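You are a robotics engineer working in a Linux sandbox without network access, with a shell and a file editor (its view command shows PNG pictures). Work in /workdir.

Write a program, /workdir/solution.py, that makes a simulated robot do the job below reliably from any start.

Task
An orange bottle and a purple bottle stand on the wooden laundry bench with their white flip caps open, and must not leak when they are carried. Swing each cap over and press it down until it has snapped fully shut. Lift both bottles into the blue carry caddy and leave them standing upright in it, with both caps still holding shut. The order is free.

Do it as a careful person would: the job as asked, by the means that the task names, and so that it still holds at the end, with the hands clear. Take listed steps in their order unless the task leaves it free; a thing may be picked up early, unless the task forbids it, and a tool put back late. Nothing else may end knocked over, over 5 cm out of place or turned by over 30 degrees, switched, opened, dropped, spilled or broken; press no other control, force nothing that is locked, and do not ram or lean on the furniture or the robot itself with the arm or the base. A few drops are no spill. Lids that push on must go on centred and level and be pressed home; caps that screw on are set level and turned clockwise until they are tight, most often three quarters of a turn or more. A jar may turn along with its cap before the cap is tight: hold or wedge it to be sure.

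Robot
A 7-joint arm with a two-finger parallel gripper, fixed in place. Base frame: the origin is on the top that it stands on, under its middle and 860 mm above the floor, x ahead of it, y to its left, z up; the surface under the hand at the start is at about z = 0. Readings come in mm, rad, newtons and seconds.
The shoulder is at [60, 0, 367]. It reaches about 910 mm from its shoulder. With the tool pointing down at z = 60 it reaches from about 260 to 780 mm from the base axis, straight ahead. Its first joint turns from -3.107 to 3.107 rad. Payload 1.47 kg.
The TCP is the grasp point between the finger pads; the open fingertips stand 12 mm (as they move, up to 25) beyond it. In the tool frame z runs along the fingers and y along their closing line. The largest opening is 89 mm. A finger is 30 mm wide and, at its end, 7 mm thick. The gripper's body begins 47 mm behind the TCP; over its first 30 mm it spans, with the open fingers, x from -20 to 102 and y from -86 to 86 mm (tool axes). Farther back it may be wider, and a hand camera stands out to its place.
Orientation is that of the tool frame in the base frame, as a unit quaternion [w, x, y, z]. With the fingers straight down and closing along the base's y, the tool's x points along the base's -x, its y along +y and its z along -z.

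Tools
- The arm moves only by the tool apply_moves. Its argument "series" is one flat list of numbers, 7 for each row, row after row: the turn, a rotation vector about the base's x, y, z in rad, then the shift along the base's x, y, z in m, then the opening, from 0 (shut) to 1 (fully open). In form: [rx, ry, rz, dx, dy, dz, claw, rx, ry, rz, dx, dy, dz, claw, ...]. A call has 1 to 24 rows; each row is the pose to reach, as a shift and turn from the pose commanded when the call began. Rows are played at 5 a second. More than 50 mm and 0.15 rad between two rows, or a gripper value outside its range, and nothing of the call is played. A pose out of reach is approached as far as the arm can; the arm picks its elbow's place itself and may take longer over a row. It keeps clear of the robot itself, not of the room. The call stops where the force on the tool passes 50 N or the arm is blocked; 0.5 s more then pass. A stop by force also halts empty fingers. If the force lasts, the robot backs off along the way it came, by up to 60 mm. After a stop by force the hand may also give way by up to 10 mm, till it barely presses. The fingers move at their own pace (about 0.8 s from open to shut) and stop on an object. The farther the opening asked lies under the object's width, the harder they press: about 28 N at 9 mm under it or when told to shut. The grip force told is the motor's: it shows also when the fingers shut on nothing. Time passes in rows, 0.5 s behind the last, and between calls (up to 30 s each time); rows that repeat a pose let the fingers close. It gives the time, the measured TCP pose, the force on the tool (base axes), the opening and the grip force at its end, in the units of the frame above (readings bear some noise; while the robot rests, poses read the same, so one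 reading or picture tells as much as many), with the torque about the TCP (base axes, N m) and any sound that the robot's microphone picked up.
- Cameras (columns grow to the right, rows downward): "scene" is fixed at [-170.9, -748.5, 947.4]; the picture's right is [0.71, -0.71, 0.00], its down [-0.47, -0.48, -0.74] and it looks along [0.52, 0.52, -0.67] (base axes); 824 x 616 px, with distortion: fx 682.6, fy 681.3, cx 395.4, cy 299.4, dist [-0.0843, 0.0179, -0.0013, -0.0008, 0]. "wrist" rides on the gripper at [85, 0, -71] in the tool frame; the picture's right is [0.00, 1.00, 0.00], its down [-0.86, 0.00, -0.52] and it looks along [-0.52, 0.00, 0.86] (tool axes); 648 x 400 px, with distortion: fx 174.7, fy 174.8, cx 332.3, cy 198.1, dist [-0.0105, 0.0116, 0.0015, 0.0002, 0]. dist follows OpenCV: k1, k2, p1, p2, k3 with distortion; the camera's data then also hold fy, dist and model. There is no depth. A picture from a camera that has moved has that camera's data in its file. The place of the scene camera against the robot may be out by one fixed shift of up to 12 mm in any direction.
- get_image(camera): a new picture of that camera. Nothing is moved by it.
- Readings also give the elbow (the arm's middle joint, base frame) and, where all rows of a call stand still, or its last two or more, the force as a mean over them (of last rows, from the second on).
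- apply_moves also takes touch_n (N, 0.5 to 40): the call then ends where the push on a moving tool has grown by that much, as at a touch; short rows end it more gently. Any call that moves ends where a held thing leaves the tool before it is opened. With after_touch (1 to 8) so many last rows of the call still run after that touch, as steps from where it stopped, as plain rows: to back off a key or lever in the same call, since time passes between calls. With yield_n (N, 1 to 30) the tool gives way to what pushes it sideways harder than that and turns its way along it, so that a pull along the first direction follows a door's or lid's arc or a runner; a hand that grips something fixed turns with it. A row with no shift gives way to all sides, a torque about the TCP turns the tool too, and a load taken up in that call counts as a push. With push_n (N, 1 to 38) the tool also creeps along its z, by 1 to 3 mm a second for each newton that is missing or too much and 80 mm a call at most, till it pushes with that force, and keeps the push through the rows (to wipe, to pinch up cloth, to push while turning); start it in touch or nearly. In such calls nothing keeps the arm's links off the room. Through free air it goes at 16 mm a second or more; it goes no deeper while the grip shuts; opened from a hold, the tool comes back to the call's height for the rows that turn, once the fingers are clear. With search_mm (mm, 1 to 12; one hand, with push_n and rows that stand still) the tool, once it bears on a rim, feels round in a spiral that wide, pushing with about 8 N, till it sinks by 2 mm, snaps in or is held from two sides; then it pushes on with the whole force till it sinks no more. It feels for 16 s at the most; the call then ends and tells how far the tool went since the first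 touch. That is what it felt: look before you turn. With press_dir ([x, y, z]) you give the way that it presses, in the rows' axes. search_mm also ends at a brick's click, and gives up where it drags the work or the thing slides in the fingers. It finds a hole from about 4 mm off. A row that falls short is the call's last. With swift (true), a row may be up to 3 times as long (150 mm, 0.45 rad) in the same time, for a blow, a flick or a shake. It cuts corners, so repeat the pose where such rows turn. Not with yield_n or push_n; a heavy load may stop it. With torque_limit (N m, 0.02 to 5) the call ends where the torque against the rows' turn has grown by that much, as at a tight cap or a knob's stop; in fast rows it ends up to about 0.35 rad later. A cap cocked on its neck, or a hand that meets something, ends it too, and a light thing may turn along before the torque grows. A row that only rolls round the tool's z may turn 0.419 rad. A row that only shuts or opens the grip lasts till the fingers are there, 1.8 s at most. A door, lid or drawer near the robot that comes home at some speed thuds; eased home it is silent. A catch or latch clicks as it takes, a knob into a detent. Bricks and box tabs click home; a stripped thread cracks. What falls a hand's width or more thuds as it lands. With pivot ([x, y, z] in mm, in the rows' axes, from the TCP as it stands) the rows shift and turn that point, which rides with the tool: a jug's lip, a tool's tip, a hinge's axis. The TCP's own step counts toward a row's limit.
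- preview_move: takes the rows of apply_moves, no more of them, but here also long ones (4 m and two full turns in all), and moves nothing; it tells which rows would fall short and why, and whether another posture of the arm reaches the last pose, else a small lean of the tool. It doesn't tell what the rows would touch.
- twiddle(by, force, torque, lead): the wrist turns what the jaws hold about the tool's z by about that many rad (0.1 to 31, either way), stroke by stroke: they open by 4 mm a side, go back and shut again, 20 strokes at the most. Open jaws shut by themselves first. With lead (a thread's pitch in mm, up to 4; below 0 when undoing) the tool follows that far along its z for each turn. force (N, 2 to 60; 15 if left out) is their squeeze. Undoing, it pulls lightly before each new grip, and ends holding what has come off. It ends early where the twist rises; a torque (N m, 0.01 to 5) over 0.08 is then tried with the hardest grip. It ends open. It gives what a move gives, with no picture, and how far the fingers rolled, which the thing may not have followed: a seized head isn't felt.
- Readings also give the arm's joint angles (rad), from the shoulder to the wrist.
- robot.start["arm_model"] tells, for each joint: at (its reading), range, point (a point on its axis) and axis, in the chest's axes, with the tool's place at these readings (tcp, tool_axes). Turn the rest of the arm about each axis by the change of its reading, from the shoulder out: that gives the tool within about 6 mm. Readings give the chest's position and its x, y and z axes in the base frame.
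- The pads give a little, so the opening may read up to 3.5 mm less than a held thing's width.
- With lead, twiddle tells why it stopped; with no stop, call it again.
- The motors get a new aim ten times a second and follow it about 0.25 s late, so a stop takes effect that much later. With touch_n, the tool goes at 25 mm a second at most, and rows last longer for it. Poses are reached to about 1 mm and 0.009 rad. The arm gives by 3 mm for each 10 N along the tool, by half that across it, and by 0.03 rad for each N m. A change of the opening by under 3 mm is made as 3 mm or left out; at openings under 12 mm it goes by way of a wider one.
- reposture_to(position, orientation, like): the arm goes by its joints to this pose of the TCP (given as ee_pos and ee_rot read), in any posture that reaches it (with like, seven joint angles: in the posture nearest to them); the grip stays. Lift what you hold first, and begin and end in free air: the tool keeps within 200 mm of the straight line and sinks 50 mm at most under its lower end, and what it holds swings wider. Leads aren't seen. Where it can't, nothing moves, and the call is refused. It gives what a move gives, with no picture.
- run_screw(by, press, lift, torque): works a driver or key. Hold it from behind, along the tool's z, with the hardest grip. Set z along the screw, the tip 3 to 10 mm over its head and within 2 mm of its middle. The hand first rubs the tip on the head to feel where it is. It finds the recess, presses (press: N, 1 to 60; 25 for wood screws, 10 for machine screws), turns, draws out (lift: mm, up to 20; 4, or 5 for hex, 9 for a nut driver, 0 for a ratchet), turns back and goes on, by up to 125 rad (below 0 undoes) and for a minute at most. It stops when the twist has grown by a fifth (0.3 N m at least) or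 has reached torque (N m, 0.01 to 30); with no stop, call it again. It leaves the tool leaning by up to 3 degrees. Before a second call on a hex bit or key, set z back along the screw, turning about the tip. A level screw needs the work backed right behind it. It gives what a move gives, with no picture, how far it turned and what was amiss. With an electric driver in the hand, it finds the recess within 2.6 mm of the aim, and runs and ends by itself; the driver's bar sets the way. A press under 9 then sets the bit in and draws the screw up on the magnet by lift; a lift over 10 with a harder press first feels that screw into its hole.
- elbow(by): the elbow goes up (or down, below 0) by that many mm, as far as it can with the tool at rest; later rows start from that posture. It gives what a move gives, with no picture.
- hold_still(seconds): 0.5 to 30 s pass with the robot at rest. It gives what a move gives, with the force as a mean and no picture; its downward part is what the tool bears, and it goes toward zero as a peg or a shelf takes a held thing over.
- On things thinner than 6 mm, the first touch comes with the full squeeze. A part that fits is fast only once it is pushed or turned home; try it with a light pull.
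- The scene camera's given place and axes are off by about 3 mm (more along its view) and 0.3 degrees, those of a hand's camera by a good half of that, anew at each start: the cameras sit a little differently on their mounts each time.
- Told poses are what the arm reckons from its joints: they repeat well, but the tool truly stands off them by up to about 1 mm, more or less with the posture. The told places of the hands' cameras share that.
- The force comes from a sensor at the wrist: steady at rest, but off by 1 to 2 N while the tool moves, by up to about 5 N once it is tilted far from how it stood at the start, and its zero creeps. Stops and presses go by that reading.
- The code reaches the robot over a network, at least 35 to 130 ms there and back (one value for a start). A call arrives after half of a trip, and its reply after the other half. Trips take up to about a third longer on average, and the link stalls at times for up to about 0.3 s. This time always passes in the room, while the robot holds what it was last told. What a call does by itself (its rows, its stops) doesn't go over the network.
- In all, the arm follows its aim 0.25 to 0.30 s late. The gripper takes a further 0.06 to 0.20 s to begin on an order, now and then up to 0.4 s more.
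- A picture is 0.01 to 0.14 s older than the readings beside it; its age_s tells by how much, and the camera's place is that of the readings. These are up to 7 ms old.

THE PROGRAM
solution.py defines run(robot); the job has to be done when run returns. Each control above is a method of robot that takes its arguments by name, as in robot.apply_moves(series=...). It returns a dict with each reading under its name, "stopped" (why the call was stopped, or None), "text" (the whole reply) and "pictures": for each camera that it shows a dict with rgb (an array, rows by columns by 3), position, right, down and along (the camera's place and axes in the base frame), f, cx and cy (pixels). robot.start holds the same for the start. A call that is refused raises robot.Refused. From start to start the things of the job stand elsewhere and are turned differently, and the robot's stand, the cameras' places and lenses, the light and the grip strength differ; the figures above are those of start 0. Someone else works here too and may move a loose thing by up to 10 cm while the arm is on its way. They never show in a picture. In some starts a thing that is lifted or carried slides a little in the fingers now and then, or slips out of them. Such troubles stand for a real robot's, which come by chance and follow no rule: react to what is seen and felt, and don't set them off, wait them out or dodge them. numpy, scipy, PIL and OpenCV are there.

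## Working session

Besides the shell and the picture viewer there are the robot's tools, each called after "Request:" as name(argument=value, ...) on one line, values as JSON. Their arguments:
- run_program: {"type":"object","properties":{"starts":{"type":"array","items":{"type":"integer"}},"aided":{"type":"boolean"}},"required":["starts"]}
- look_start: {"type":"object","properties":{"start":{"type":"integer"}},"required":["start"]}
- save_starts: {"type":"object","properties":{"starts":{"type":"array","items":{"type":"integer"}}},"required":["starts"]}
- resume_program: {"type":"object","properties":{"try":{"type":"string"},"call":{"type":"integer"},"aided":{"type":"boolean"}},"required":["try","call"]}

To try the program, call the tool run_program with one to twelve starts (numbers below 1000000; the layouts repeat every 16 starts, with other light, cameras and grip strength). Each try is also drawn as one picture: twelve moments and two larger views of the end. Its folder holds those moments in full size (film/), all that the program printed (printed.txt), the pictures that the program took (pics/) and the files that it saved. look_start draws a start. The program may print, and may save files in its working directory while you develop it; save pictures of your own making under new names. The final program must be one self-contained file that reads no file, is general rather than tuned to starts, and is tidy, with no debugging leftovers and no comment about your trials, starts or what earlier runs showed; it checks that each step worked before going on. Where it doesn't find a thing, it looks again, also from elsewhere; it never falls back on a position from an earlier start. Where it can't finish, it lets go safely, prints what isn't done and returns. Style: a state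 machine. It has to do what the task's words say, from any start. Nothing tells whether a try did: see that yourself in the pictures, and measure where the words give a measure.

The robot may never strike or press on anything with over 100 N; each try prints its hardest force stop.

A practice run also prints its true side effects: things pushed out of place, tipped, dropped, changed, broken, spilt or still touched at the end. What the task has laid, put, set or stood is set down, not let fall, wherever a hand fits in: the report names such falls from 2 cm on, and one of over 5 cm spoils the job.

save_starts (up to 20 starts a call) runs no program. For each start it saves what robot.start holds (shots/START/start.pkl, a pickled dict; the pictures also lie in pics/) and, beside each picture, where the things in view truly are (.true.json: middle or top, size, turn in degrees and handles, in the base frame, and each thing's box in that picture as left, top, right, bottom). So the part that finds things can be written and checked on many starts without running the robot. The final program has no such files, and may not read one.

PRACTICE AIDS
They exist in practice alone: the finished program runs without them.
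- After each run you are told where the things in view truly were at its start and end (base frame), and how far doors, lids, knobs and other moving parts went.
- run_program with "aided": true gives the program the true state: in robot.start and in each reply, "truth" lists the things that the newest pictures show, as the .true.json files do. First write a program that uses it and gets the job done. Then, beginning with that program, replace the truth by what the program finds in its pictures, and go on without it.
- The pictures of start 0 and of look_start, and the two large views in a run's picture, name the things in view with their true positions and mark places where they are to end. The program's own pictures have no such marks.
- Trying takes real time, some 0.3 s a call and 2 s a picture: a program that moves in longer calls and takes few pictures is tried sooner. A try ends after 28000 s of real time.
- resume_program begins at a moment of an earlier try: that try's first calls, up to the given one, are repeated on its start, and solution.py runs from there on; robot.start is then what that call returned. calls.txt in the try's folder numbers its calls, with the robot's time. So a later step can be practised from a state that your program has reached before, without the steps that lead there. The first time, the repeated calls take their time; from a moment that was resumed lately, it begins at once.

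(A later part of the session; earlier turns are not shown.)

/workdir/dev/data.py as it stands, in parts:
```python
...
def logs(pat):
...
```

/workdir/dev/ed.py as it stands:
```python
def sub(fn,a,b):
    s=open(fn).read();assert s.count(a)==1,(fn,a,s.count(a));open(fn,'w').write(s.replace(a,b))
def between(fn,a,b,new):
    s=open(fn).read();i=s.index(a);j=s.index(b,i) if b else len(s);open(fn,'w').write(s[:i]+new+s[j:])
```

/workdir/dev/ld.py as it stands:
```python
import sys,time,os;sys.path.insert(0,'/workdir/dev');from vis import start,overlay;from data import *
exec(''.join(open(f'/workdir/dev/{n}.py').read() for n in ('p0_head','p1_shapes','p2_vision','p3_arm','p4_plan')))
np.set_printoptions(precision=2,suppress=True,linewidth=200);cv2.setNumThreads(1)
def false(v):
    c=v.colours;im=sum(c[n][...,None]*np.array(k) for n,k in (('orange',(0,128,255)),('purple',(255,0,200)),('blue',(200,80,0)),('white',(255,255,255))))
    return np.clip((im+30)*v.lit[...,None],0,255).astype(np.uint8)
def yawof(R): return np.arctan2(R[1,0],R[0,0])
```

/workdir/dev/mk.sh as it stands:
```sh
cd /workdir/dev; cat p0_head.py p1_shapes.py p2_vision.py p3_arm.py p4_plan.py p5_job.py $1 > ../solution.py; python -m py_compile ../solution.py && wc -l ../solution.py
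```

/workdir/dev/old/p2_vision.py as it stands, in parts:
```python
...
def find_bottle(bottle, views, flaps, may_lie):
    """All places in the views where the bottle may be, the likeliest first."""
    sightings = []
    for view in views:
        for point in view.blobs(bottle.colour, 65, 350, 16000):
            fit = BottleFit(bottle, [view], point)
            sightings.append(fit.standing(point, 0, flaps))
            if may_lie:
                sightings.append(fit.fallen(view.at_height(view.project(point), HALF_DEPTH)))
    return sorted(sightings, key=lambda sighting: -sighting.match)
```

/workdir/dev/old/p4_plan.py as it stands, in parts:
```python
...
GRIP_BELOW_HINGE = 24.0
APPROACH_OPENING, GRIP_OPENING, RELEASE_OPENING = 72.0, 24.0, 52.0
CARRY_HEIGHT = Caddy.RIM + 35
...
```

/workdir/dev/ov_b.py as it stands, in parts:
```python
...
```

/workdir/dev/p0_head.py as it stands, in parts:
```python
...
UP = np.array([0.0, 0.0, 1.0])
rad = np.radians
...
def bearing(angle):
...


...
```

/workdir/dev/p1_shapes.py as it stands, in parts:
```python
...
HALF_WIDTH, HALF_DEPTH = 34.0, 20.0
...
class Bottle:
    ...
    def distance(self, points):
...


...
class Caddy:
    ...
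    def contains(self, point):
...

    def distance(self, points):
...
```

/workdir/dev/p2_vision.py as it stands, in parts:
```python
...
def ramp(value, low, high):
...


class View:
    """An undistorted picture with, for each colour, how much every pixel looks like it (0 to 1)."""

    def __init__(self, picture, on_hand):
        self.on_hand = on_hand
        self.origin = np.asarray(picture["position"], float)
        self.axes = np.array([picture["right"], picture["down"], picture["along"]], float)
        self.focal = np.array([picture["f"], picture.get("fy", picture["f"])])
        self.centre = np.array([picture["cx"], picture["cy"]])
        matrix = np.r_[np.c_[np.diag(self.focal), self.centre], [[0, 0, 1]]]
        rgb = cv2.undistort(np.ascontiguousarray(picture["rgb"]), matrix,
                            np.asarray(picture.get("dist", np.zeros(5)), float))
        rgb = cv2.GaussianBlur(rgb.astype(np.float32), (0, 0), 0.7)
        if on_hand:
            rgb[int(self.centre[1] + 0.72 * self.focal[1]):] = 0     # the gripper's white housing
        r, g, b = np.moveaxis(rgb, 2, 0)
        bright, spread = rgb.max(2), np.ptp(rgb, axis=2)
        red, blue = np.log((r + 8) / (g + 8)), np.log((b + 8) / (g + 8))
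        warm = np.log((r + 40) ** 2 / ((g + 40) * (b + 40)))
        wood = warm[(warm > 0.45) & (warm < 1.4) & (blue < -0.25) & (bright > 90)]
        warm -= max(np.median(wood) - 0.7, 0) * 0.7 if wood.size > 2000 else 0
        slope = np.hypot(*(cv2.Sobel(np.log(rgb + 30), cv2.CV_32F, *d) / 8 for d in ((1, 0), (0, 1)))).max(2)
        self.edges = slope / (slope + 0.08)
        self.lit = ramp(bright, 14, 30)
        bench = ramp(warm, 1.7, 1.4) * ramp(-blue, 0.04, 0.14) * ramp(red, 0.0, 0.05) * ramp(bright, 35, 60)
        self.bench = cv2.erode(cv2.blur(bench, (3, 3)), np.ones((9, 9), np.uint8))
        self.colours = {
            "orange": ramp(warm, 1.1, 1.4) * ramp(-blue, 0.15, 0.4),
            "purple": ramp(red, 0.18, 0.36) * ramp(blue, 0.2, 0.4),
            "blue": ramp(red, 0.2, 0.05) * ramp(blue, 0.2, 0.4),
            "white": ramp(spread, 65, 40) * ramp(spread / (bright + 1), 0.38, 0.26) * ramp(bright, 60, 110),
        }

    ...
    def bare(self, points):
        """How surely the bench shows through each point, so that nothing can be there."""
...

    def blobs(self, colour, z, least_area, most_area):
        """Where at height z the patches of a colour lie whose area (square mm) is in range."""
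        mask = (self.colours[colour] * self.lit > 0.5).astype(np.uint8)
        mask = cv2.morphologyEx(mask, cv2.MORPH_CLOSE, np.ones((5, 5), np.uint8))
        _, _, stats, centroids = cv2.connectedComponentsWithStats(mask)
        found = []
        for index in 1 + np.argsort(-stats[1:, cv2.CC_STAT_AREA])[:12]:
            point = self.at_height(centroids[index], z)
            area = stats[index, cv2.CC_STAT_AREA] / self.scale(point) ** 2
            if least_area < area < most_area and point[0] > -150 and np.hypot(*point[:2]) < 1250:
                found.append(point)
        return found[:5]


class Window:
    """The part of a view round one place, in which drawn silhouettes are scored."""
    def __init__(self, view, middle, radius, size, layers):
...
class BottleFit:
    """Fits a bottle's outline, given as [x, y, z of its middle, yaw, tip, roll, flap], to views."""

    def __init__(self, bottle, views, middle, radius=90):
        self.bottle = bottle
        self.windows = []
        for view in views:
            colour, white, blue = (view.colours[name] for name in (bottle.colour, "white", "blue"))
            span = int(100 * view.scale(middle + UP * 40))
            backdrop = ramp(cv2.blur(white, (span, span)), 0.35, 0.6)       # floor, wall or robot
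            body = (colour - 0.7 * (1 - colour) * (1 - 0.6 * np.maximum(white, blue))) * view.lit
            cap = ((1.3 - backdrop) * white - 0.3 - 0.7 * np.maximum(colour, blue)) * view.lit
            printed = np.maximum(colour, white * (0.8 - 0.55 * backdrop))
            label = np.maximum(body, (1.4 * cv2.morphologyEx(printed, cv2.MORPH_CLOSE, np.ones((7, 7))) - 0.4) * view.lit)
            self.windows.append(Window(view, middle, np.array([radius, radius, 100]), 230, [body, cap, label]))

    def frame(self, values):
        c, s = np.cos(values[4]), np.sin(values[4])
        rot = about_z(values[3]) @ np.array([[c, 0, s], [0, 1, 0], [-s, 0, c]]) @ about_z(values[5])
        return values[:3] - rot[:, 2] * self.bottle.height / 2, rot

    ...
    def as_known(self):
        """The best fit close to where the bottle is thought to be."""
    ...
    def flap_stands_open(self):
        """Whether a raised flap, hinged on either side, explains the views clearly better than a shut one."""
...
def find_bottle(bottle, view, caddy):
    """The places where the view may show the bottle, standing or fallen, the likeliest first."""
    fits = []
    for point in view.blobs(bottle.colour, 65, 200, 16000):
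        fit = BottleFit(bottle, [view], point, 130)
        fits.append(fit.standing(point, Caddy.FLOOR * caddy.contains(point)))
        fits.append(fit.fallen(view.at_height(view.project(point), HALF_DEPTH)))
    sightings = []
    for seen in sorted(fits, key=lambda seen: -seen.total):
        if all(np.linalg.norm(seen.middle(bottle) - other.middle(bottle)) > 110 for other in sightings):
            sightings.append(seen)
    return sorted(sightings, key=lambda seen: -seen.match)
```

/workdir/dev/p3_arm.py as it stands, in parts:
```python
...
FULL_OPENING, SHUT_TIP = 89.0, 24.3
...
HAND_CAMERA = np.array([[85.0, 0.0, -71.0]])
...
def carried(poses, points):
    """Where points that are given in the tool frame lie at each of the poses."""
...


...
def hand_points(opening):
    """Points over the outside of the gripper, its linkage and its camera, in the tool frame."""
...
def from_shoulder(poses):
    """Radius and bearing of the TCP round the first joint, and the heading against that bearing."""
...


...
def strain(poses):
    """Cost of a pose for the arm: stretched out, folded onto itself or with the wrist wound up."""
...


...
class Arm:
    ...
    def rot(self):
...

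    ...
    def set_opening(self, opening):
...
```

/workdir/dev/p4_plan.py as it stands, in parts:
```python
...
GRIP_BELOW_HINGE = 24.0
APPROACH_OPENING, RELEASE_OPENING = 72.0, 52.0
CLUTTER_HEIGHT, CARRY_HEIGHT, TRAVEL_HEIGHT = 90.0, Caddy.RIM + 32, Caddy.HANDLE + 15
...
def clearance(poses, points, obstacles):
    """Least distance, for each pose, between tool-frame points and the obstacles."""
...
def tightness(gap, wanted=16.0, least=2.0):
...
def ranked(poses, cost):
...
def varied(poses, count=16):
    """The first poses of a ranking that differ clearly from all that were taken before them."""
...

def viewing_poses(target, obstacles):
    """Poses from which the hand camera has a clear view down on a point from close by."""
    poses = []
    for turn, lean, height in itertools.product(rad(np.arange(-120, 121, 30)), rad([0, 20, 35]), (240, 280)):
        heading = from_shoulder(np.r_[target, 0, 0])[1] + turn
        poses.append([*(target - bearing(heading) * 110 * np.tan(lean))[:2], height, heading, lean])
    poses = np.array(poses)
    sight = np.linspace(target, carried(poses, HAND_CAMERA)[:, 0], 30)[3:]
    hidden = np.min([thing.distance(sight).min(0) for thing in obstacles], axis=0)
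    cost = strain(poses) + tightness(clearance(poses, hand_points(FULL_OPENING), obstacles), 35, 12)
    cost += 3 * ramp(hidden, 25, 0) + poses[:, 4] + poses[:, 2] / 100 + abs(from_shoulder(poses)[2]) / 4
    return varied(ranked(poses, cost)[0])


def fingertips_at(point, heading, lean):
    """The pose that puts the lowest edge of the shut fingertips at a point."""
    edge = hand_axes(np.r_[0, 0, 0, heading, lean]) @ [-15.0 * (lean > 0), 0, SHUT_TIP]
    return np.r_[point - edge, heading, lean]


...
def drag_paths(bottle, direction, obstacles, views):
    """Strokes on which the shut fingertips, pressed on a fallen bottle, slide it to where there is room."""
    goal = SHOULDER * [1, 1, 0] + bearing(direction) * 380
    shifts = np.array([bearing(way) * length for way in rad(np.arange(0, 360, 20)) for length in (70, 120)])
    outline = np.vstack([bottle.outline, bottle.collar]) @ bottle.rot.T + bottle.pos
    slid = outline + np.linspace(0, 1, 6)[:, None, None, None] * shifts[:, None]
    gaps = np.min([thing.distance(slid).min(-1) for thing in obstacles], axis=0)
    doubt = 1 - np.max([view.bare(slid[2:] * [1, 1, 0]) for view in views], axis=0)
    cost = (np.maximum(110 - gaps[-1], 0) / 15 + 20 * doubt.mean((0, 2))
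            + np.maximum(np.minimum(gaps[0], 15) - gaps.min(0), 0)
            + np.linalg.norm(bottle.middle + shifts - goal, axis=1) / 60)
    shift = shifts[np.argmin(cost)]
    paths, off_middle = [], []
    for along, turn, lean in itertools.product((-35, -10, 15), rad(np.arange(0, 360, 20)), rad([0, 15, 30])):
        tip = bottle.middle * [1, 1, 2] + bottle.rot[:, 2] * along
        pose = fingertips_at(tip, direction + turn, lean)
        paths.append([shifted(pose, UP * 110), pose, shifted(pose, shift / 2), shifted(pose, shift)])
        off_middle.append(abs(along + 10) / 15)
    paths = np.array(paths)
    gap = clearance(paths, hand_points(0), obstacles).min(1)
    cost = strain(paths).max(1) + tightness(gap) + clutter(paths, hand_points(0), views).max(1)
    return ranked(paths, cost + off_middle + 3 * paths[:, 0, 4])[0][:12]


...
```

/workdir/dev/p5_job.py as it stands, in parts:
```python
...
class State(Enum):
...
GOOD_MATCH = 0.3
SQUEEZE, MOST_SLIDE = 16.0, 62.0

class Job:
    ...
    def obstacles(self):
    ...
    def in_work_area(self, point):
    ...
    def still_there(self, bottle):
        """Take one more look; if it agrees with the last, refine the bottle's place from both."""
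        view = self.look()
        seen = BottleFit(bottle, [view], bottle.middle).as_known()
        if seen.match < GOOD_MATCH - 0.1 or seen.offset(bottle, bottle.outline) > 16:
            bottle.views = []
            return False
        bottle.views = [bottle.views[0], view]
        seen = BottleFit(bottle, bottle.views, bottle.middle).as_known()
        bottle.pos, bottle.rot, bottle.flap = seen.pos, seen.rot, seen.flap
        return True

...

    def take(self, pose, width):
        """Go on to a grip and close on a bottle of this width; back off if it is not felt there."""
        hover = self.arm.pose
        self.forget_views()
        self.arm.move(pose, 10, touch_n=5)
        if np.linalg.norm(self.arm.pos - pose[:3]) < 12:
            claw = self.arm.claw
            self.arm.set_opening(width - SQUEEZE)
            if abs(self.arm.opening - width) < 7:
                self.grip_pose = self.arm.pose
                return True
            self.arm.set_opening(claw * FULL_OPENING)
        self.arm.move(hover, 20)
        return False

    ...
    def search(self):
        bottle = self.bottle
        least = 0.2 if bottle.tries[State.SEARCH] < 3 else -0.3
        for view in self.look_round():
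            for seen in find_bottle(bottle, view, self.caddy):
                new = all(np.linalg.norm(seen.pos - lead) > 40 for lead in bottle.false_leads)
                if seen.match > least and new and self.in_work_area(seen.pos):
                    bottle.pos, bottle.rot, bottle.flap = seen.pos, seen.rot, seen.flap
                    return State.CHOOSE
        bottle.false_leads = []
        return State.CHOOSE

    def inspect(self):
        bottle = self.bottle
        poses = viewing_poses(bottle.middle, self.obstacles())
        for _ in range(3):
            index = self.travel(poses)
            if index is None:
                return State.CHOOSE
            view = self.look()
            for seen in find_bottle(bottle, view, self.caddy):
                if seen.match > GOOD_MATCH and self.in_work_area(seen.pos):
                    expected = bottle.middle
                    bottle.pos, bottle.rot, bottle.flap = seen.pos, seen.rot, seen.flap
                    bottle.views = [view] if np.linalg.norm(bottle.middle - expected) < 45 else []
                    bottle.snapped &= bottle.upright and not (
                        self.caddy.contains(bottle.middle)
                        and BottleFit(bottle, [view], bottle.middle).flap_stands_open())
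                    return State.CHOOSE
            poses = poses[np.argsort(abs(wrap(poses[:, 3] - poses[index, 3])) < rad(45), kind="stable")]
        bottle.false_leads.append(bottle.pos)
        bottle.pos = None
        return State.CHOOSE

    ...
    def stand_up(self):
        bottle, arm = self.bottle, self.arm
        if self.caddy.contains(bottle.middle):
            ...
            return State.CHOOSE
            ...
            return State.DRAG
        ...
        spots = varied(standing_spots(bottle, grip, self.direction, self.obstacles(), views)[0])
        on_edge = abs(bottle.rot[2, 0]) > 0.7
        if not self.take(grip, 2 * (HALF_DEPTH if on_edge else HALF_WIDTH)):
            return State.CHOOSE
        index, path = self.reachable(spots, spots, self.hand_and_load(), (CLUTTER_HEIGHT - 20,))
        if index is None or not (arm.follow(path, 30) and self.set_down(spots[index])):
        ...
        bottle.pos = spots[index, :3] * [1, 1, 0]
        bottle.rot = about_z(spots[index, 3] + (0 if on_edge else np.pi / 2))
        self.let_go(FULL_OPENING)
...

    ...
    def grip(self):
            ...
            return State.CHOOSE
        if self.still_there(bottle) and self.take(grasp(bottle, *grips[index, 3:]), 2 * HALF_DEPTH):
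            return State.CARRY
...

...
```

View /tmp/w.png

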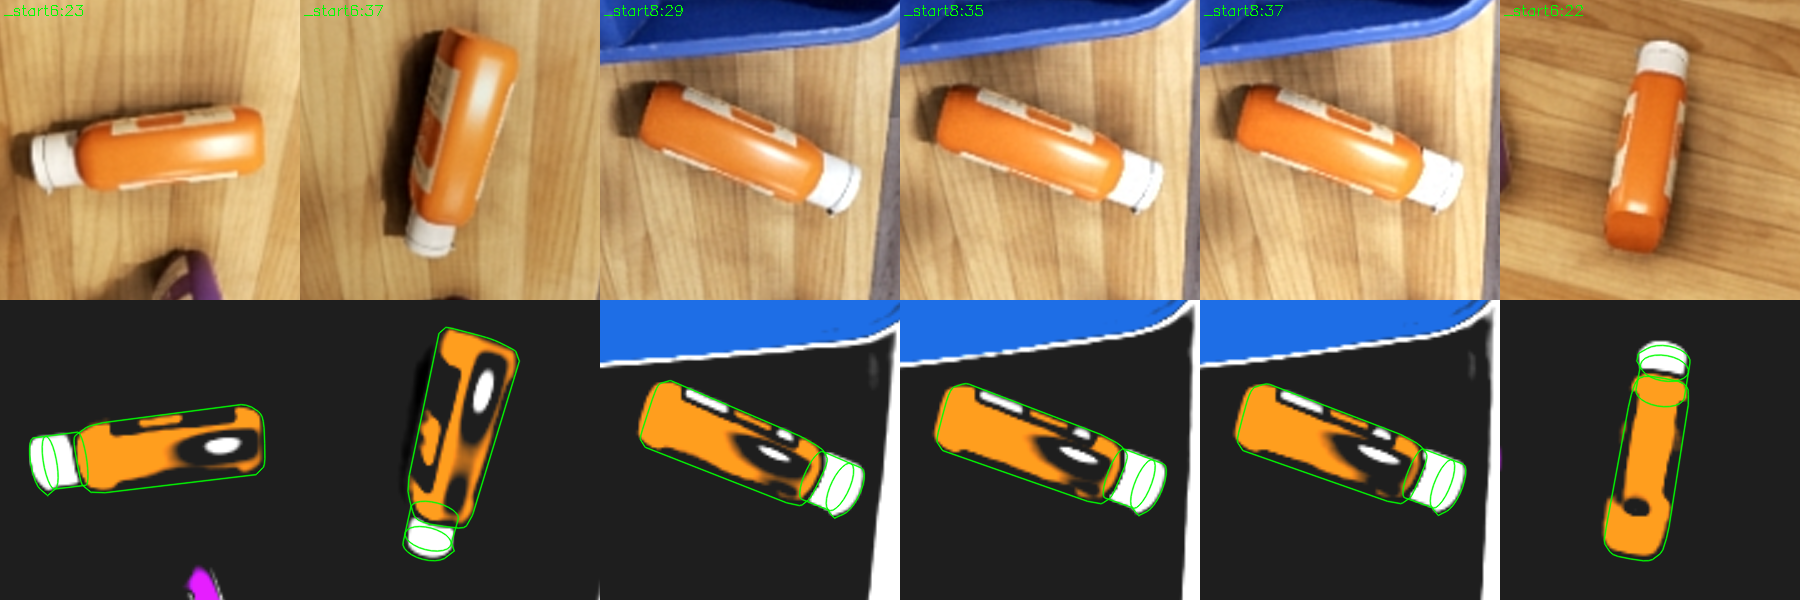

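```bash
cd /workdir/dev; export OPENBLAS_NUM_THREADS=1; python - <<'E'
from ed import *
between('p2_vision.py',"    def __init__(self, bottle, views, middle, radius=90):","    def frame(self, values):",'''    def __init__(self, bottle, views, middle, radius=90):
        self.bottle = bottle
        self.windows = [Window(view, middle, np.array([radius, radius, 100]), 230, self.evidence(view, middle))
                        for view in views]

    def evidence(self, view, middle):
        """How well each pixel suits the body, the cap and the label."""
        colour, white, blue = (view.colours[name] for name in (self.bottle.colour, "white", "blue"))
        scale = view.scale(middle + UP * 40)
        backdrop = ramp(cv2.blur(white, (int(100 * scale),) * 2), 0.35, 0.6)        # floor, wall or robot
        glossy = closed(colour, 24 * scale) * (1 - blue)                            # highlights filled in
        body = np.maximum(colour - 0.7 * (1 - colour) * (1 - 0.6 * np.maximum(white, blue)), 1.2 * glossy - 0.7)
        cap = (1.3 - backdrop) * white - 0.3 - 0.7 * np.maximum(colour, blue)
        label = 1.4 * closed(np.maximum(colour, white * (0.8 - 0.55 * backdrop)), 7) - 0.4
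        return [layer * view.lit for layer in (body, cap, np.maximum(body, label))]

''')
sub('p2_vision.py','''class View:
''','''def closed(image, width):
    """The image with its dark gaps of less than this many pixels filled."""
    width = int(width) // 2 * 2 + 1
    return cv2.morphologyEx(image, cv2.MORPH_CLOSE, np.ones((width, width), np.uint8))


class View:
''')
sub('p2_vision.py','''        mask = (self.colours[colour] * self.lit > 0.5).astype(np.uint8)
        mask = cv2.morphologyEx(mask, cv2.MORPH_CLOSE, np.ones((5, 5), np.uint8))
''','''        mask = closed((self.colours[colour] * self.lit > 0.5).astype(np.uint8), 5)
''')
E
time python ev_f.py '007* 008* 009*' inspect,search
```

```text
('scene', 'lie', 'orange') 15 mean [6.06 1.38 0.   0.76 0.27] max [13.99  2.07  0.  ] minmatch 0.59
('scene', 'lie', 'purple') 1 mean [17.43  1.39  0.    0.86  0.25] max [17.43  1.39  0.  ] minmatch 0.86
('scene', 'up', 'orange') 13 mean [11.73  4.37  8.72  0.8   0.53] max [21.59 19.65 30.08] minmatch 0.55
('scene', 'up', 'purple') 12 mean [10.89  2.22  1.93  0.88  0.23] max [19.5   9.27  5.73] minmatch 0.59
('scene', 'upC', 'orange') 1 mean [8.13 1.08 2.86 0.39 0.22] max [8.13 1.08 2.86] minmatch 0.39
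('wrist', 'lie', 'orange') 42 mean [4.54 9.62 0.   0.63 0.4 ] max [ 24.96 179.92   0.  ] minmatch 0.42
('wrist', 'lie', 'purple') 6 mean [2.14 0.86 0.   0.8  0.76] max [2.82 1.76 0.  ] minmatch 0.79
('wrist', 'up', 'orange') 36 mean [1.59 2.21 0.76 0.79 0.21] max [4.34 9.   7.16] minmatch 0.59
('wrist', 'up', 'purple') 37 mean [1.64 3.44 1.63 0.8  0.22] max [ 4.08 12.97 15.76] minmatch 0.62
('wrist', 'upC', 'orange') 19 mean [1.26 2.   0.83 0.92 0.29] max [ 3.13  4.54 11.46] minmatch 0.62
('wrist', 'upC', 'purple') 8 mean [ 1.5  15.21  0.    0.8   0.18] max [ 2.64 59.    0.  ] minmatch 0.57
007_start12 1 scene up orange [11.72 19.65 12.89  0.55  0.87] axis 0
008_start1 1 scene up orange [ 7.64  3.19 28.65  0.81  0.63] axis 0
008_start14 17 wrist upC purple [ 2.64 59.    0.    0.57  0.16] axis 0
008_start20 1 scene up orange [21.59 13.76 30.08  0.74  0.51] axis 0
008_start23 19 wrist lie orange [ 6.48 10.6   0.    0.42  0.65] axis 11
008_start23 28 wrist lie orange [5.16 1.29 0.   0.76 0.2 ] axis 1
008_start23 36 wrist lie orange [ 22.11 177.71   0.     0.52   0.69] axis 178
008_start23 37 wrist lie orange [ 24.96 179.92   0.     0.58   0.43] axis 180
008_start23 38 wrist lie orange [5.32 0.23 0.   0.62 0.71] axis 0
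008_start23 40 wrist lie orange [5.29 0.94 0.   0.6  0.71] axis 1
008_start8 17 wrist upC purple [ 1.09 37.95  0.    0.76  0.18] axis 0
real	1m11.319s
user	1m9.567s
sys	0m0.413s
```

```bash
cd /workdir/dev; export OPENBLAS_NUM_THREADS=1; python ov_b.py 008_start23:19 008_start23:36 008_start23:37 008_start23:38 008_start14:17 008_start8:17
```

```text
(no output)
```

View /tmp/w.png

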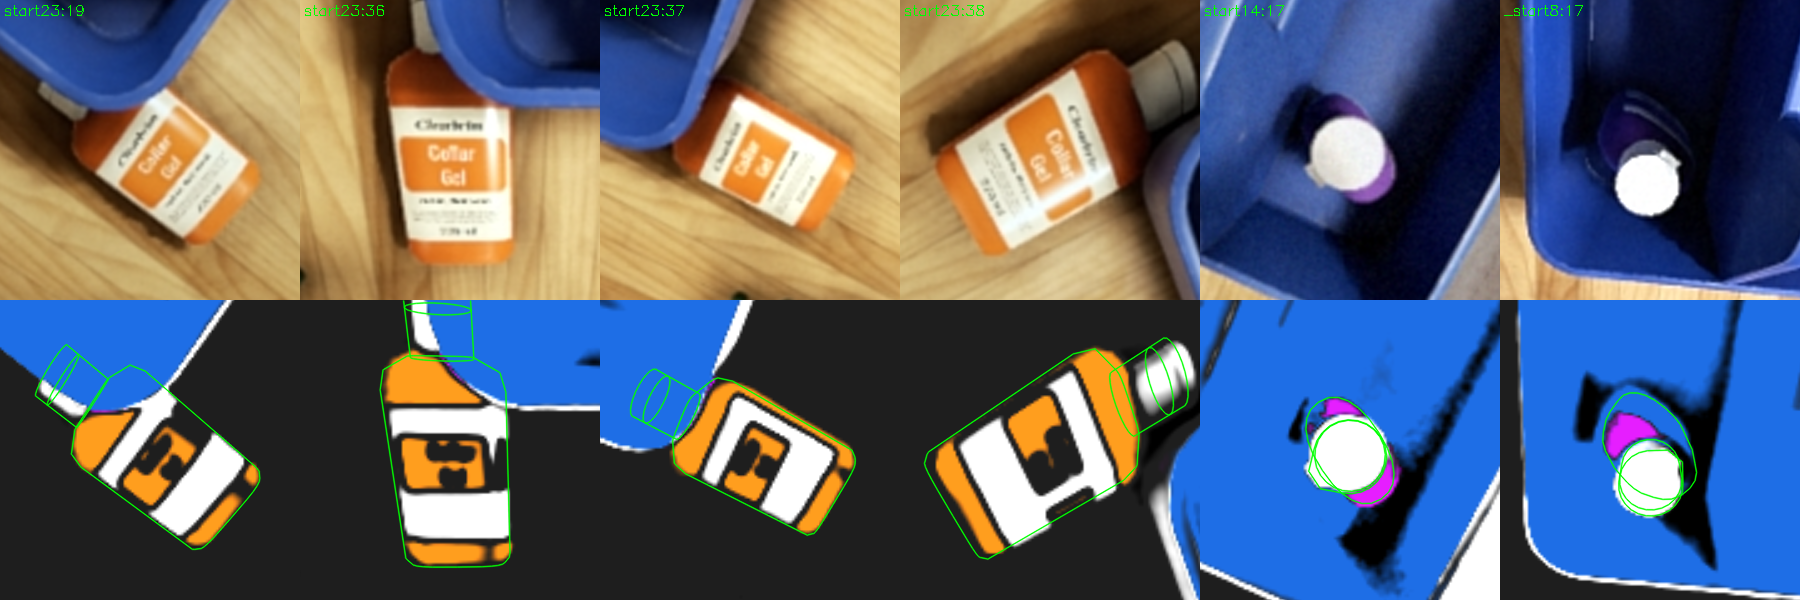

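```bash
cd /workdir/dev; export OPENBLAS_NUM_THREADS=1; python - <<'E'
from ed import *
between('p4_plan.py',"def viewing_poses(target, obstacles):","def fingertips_at(",'''def viewing_poses(bottle, obstacles):
    """Poses from which the hand camera has a clear view down on a bottle from close by."""
    poses = []
    for turn, lean, height in itertools.product(rad(np.arange(-120, 121, 30)), rad([0, 20, 35]), (240, 280)):
        heading = from_shoulder(np.r_[bottle.middle, 0, 0])[1] + turn
        poses.append([*(bottle.middle - bearing(heading) * 110 * np.tan(lean))[:2], height, heading, lean])
    poses = np.array(poses)
    cost = strain(poses) + tightness(clearance(poses, hand_points(FULL_OPENING), obstacles), 35, 12)
    for along in (0,) if bottle.upright else (-80, 0, 80):
        sight = np.linspace(bottle.middle + bottle.rot[:, 2] * along, carried(poses, HAND_CAMERA)[:, 0], 30)[3:]
        cost += 3 * ramp(np.min([thing.distance(sight).min(0) for thing in obstacles], axis=0), 25, 0)
    cost += poses[:, 4] + poses[:, 2] / 100 + abs(from_shoulder(poses)[2]) / 4
    return varied(ranked(poses, cost)[0])


''')
sub('p5_job.py',"viewing_poses(bottle.middle, self.obstacles())","viewing_poses(bottle, self.obstacles())")
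sub('p5_job.py','''            for seen in find_bottle(bottle, view, self.caddy):
                if seen.match > GOOD_MATCH and self.in_work_area(seen.pos):
                    expected = bottle.middle
                    bottle.pos, bottle.rot, bottle.flap = seen.pos, seen.rot, seen.flap
                    bottle.views = [view] if np.linalg.norm(bottle.middle - expected) < 45 else []
                    bottle.snapped &= bottle.upright and not (
                        self.caddy.contains(bottle.middle)
                        and BottleFit(bottle, [view], bottle.middle).flap_stands_open())
                    return State.CHOOSE
''','''            sightings = [(np.linalg.norm(seen.middle(bottle) - bottle.middle), seen)
                         for seen in find_bottle(bottle, view, self.caddy)
                         if seen.match > GOOD_MATCH and self.in_work_area(seen.pos)]
            if sightings:
                moved, seen = max(sightings, key=lambda pair: pair[1].match - pair[0] / 500)
                bottle.pos, bottle.rot, bottle.flap = seen.pos, seen.rot, seen.flap
                bottle.views = [view] if moved < 45 else []
                reopened = self.caddy.contains(bottle.middle) and BottleFit(bottle, [view]).flap_stands_open()
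                bottle.snapped &= bottle.upright and not reopened
                return State.CHOOSE
''')
sub('p2_vision.py','''    def __init__(self, bottle, views, middle, radius=90):
        self.bottle = bottle
''','''    def __init__(self, bottle, views, near=None):
        self.bottle = bottle
        middle, radius = (bottle.middle, 90) if near is None else (near, 130)
''')
sub('p2_vision.py',"BottleFit(bottle, [view], point, 130)","BottleFit(bottle, [view], point)")
sub('p5_job.py',"BottleFit(bottle, [view], bottle.middle).as_known()","BottleFit(bottle, [view]).as_known()")
sub('p5_job.py',"BottleFit(bottle, bottle.views, bottle.middle).as_known()","BottleFit(bottle, bottle.views).as_known()")
sub('p5_job.py','''    def take(self, pose, width):
        """Go on to a grip and close on a bottle of this width; back off if it is not felt there."""''','''    def take(self, pose, widths):
        """Go on to a grip and close on the bottle; back off unless one of these widths is felt there."""''')
sub('p5_job.py','''            self.arm.set_opening(width - SQUEEZE)
            if abs(self.arm.opening - width) < 7:''','''            self.arm.set_opening(GRIP_OPENING)
            if any(abs(self.arm.opening - width) < 7 for width in widths):''')
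sub('p5_job.py',"SQUEEZE, MOST_SLIDE = 16.0, 62.0","MOST_SLIDE = 62.0")
sub('p4_plan.py',"APPROACH_OPENING, RELEASE_OPENING = 72.0, 52.0","APPROACH_OPENING, GRIP_OPENING, RELEASE_OPENING = 72.0, 24.0, 52.0")
sub('p5_job.py','''        on_edge = abs(bottle.rot[2, 0]) > 0.7
        if not self.take(grip, 2 * (HALF_DEPTH if on_edge else HALF_WIDTH)):
            return State.CHOOSE
''','''        if not self.take(grip, (2 * HALF_DEPTH, 2 * HALF_WIDTH)):
            return State.CHOOSE
        by_faces = arm.opening < HALF_DEPTH + HALF_WIDTH
''')
sub('p5_job.py',"(0 if on_edge else np.pi / 2)","(0 if by_faces else np.pi / 2)")
sub('p5_job.py',"grips[index, 3:]), 2 * HALF_DEPTH):","grips[index, 3:]), (2 * HALF_DEPTH,)):")
sub('p4_plan.py','''    doubt = 1 - np.max([view.bare(slid[2:] * [1, 1, 0]) for view in views], axis=0)
    cost = (np.maximum(110 - gaps[-1], 0) / 15 + 20 * doubt.mean((0, 2))
''','''    along = bottle.rot[:, 2] * [1, 1, 0]
    footprint = np.array([bottle.middle * [1, 1, 0] + along * a + np.cross(UP, along) * b
                          for a in range(-90, 91, 15) for b in range(-75, 76, 15)])
    swept = footprint + np.array([0.6, 1.0])[:, None, None, None] * shifts[:, None]
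    doubt = (1 - np.max([view.bare(swept) for view in views], axis=0)) * (bottle.distance(swept) > 20)
    cost = (np.maximum(110 - gaps[-1], 0) / 15 + 60 * doubt.mean((0, 2))
''')
E
cat > ov_n.py <<'E'
exec(open('/workdir/dev/ld.py').read())
ims=[];C={}
for a in sys.argv[1:]:
    d,i=a.split(':')
    if d not in C: C[d]=pickle.load(open(f'../runs/{d}/log.pkl','rb'))
    l=C[d][int(i)];v=View(l['pic'],l['cam']=='wrist');im=l['pic']['rgb'][:,:,::-1].astype(float)
    im=im*(0.35+0.65*v.bench[...,None]);im[...,1]+=40*v.bench
    im=np.clip(im,0,255).astype(np.uint8)
    im=im[:340,80:580].copy() if l['cam']=='wrist' else cv2.resize(im[56:],(500,340))
    ims.append(im)
while len(ims)%3: ims.append(ims[0]*0)
cv2.imwrite('/tmp/w.png',np.vstack([np.hstack(ims[i:i+3]) for i in range(0,len(ims),3)]))
E
cat > /tmp/st.py <<'E'
exec(open('/workdir/dev/ld.py').read())
for d,L in logs('007* 008* 009*'):
    for cam in ('scene','wrist'):
        l=[l for l in L if l['cam']==cam][0];rgb=cv2.GaussianBlur(l['pic']['rgb'].astype(np.float32),(0,0),.7)
        r,g,b=np.moveaxis(rgb,2,0);red,blue=np.log((r+8)/(g+8)),np.log((b+8)/(g+8));warm=np.log((r+40)**2/((g+40)*(b+40)));br=rgb.max(2)
        w=(warm > 0.45) & (warm < 1.4) & (blue < -0.25) & (br > 90)
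        gr=(blue>-.25)&(abs(red)<.25)&(blue<.15)&(br>50)
        print(d,cam,w.sum(),'wood blue',np.percentile(blue[w],[5,50,95]),'red',np.percentile(red[w],[5,50,95]),'grey blue',np.percentile(blue[gr],[5,25,50,95]))
E
python /tmp/st.py
```

```text
007_start12 scene 88156 wood blue [-0.66 -0.5  -0.33] red [0.14 0.26 0.38] grey blue [-0.17 -0.11 -0.09 -0.03]
007_start12 wrist 53488 wood blue [-0.63 -0.49 -0.31] red [0.16 0.27 0.39] grey blue [-0.14 -0.11 -0.09 -0.03]
007_start3 scene 117275 wood blue [-0.59 -0.48 -0.27] red [0.19 0.28 0.39] grey blue [-0.22 -0.15 -0.12 -0.  ]
007_start3 wrist 50560 wood blue [-0.6  -0.46 -0.29] red [0.15 0.25 0.37] grey blue [-0.15 -0.09 -0.07  0.  ]
008_start1 scene 111717 wood blue [-0.63 -0.5  -0.34] red [0.16 0.26 0.39] grey blue [-0.22 -0.16 -0.14 -0.  ]
008_start1 wrist 52590 wood blue [-0.65 -0.5  -0.33] red [0.14 0.25 0.4 ] grey blue [-0.18 -0.14 -0.12 -0.04]
008_start14 scene 125029 wood blue [-0.62 -0.45 -0.27] red [0.15 0.23 0.39] grey blue [-0.21 -0.12 -0.1   0.02]
008_start14 wrist 53070 wood blue [-0.64 -0.49 -0.31] red [0.15 0.25 0.39] grey blue [-0.15 -0.1  -0.06  0.  ]
008_start15 scene 95182 wood blue [-0.54 -0.42 -0.33] red [0.15 0.25 0.34] grey blue [-0.12 -0.06 -0.05  0.01]
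008_start15 wrist 44477 wood blue [-0.54 -0.41 -0.31] red [0.12 0.21 0.31] grey blue [-0.11 -0.04 -0.02  0.02]
008_start20 scene 135568 wood blue [-0.58 -0.47 -0.37] red [0.14 0.23 0.33] grey blue [-0.21 -0.11 -0.09  0.  ]
008_start20 wrist 56122 wood blue [-0.59 -0.45 -0.3 ] red [0.13 0.22 0.34] grey blue [-0.13 -0.1  -0.08 -0.02]
008_start23 scene 93428 wood blue [-0.59 -0.48 -0.35] red [0.12 0.21 0.33] grey blue [-0.16 -0.12 -0.09  0.  ]
008_start23 wrist 54912 wood blue [-0.62 -0.48 -0.33] red [0.12 0.22 0.35] grey blue [-0.15 -0.12 -0.09 -0.01]
008_start5 scene 142856 wood blue [-0.59 -0.45 -0.31] red [0.21 0.32 0.44] grey blue [-0.18 -0.09 -0.07 -0.  ]
008_start5 wrist 44336 wood blue [-0.54 -0.41 -0.29] red [0.13 0.23 0.35] grey blue [-0.15 -0.04 -0.02  0.02]
008_start6 scene 141772 wood blue [-0.65 -0.52 -0.39] red [0.22 0.32 0.42] grey blue [-0.19 -0.14 -0.12 -0.01]
008_start6 wrist 52109 wood blue [-0.65 -0.51 -0.32] red [0.16 0.28 0.4 ] grey blue [-0.16 -0.13 -0.11 -0.04]
008_start8 scene 117530 wood blue [-0.54 -0.42 -0.35] red [0.23 0.31 0.39] grey blue [-0.06 -0.03 -0.01  0.03]
008_start8 wrist 47211 wood blue [-0.52 -0.39 -0.29] red [0.15 0.25 0.35] grey blue [-0.08 -0.03 -0.    0.03]
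009_start6 scene 141884 wood blue [-0.65 -0.52 -0.39] red [0.22 0.32 0.42] grey blue [-0.19 -0.14 -0.12 -0.01]
009_start6 wrist 52050 wood blue [-0.65 -0.51 -0.32] red [0.16 0.28 0.4 ] grey blue [-0.16 -0.13 -0.11 -0.04]
009_start8 scene 117884 wood blue [-0.54 -0.42 -0.35] red [0.23 0.31 0.39] grey blue [-0.06 -0.03 -0.01  0.03]
009_start8 wrist 47337 wood blue [-0.52 -0.39 -0.29] red [0.15 0.25 0.35] grey blue [-0.08 -0.03 -0.    0.03]
```

```bash
cd /workdir/dev; export OPENBLAS_NUM_THREADS=1; python - <<'E'
from ed import *
sub('p2_vision.py',"ramp(-blue, 0.04, 0.14) * ramp(red, 0.0, 0.05)","ramp(-blue, 0.16, 0.25) * ramp(red, 0.03, 0.09)")
E
python ov_n.py 009_start6:1 009_start6:23 009_start8:29 008_start1:1 008_start23:19 008_start14:3; sh mk.sh devlog.py
```

```text
1288 ../solution.py
```

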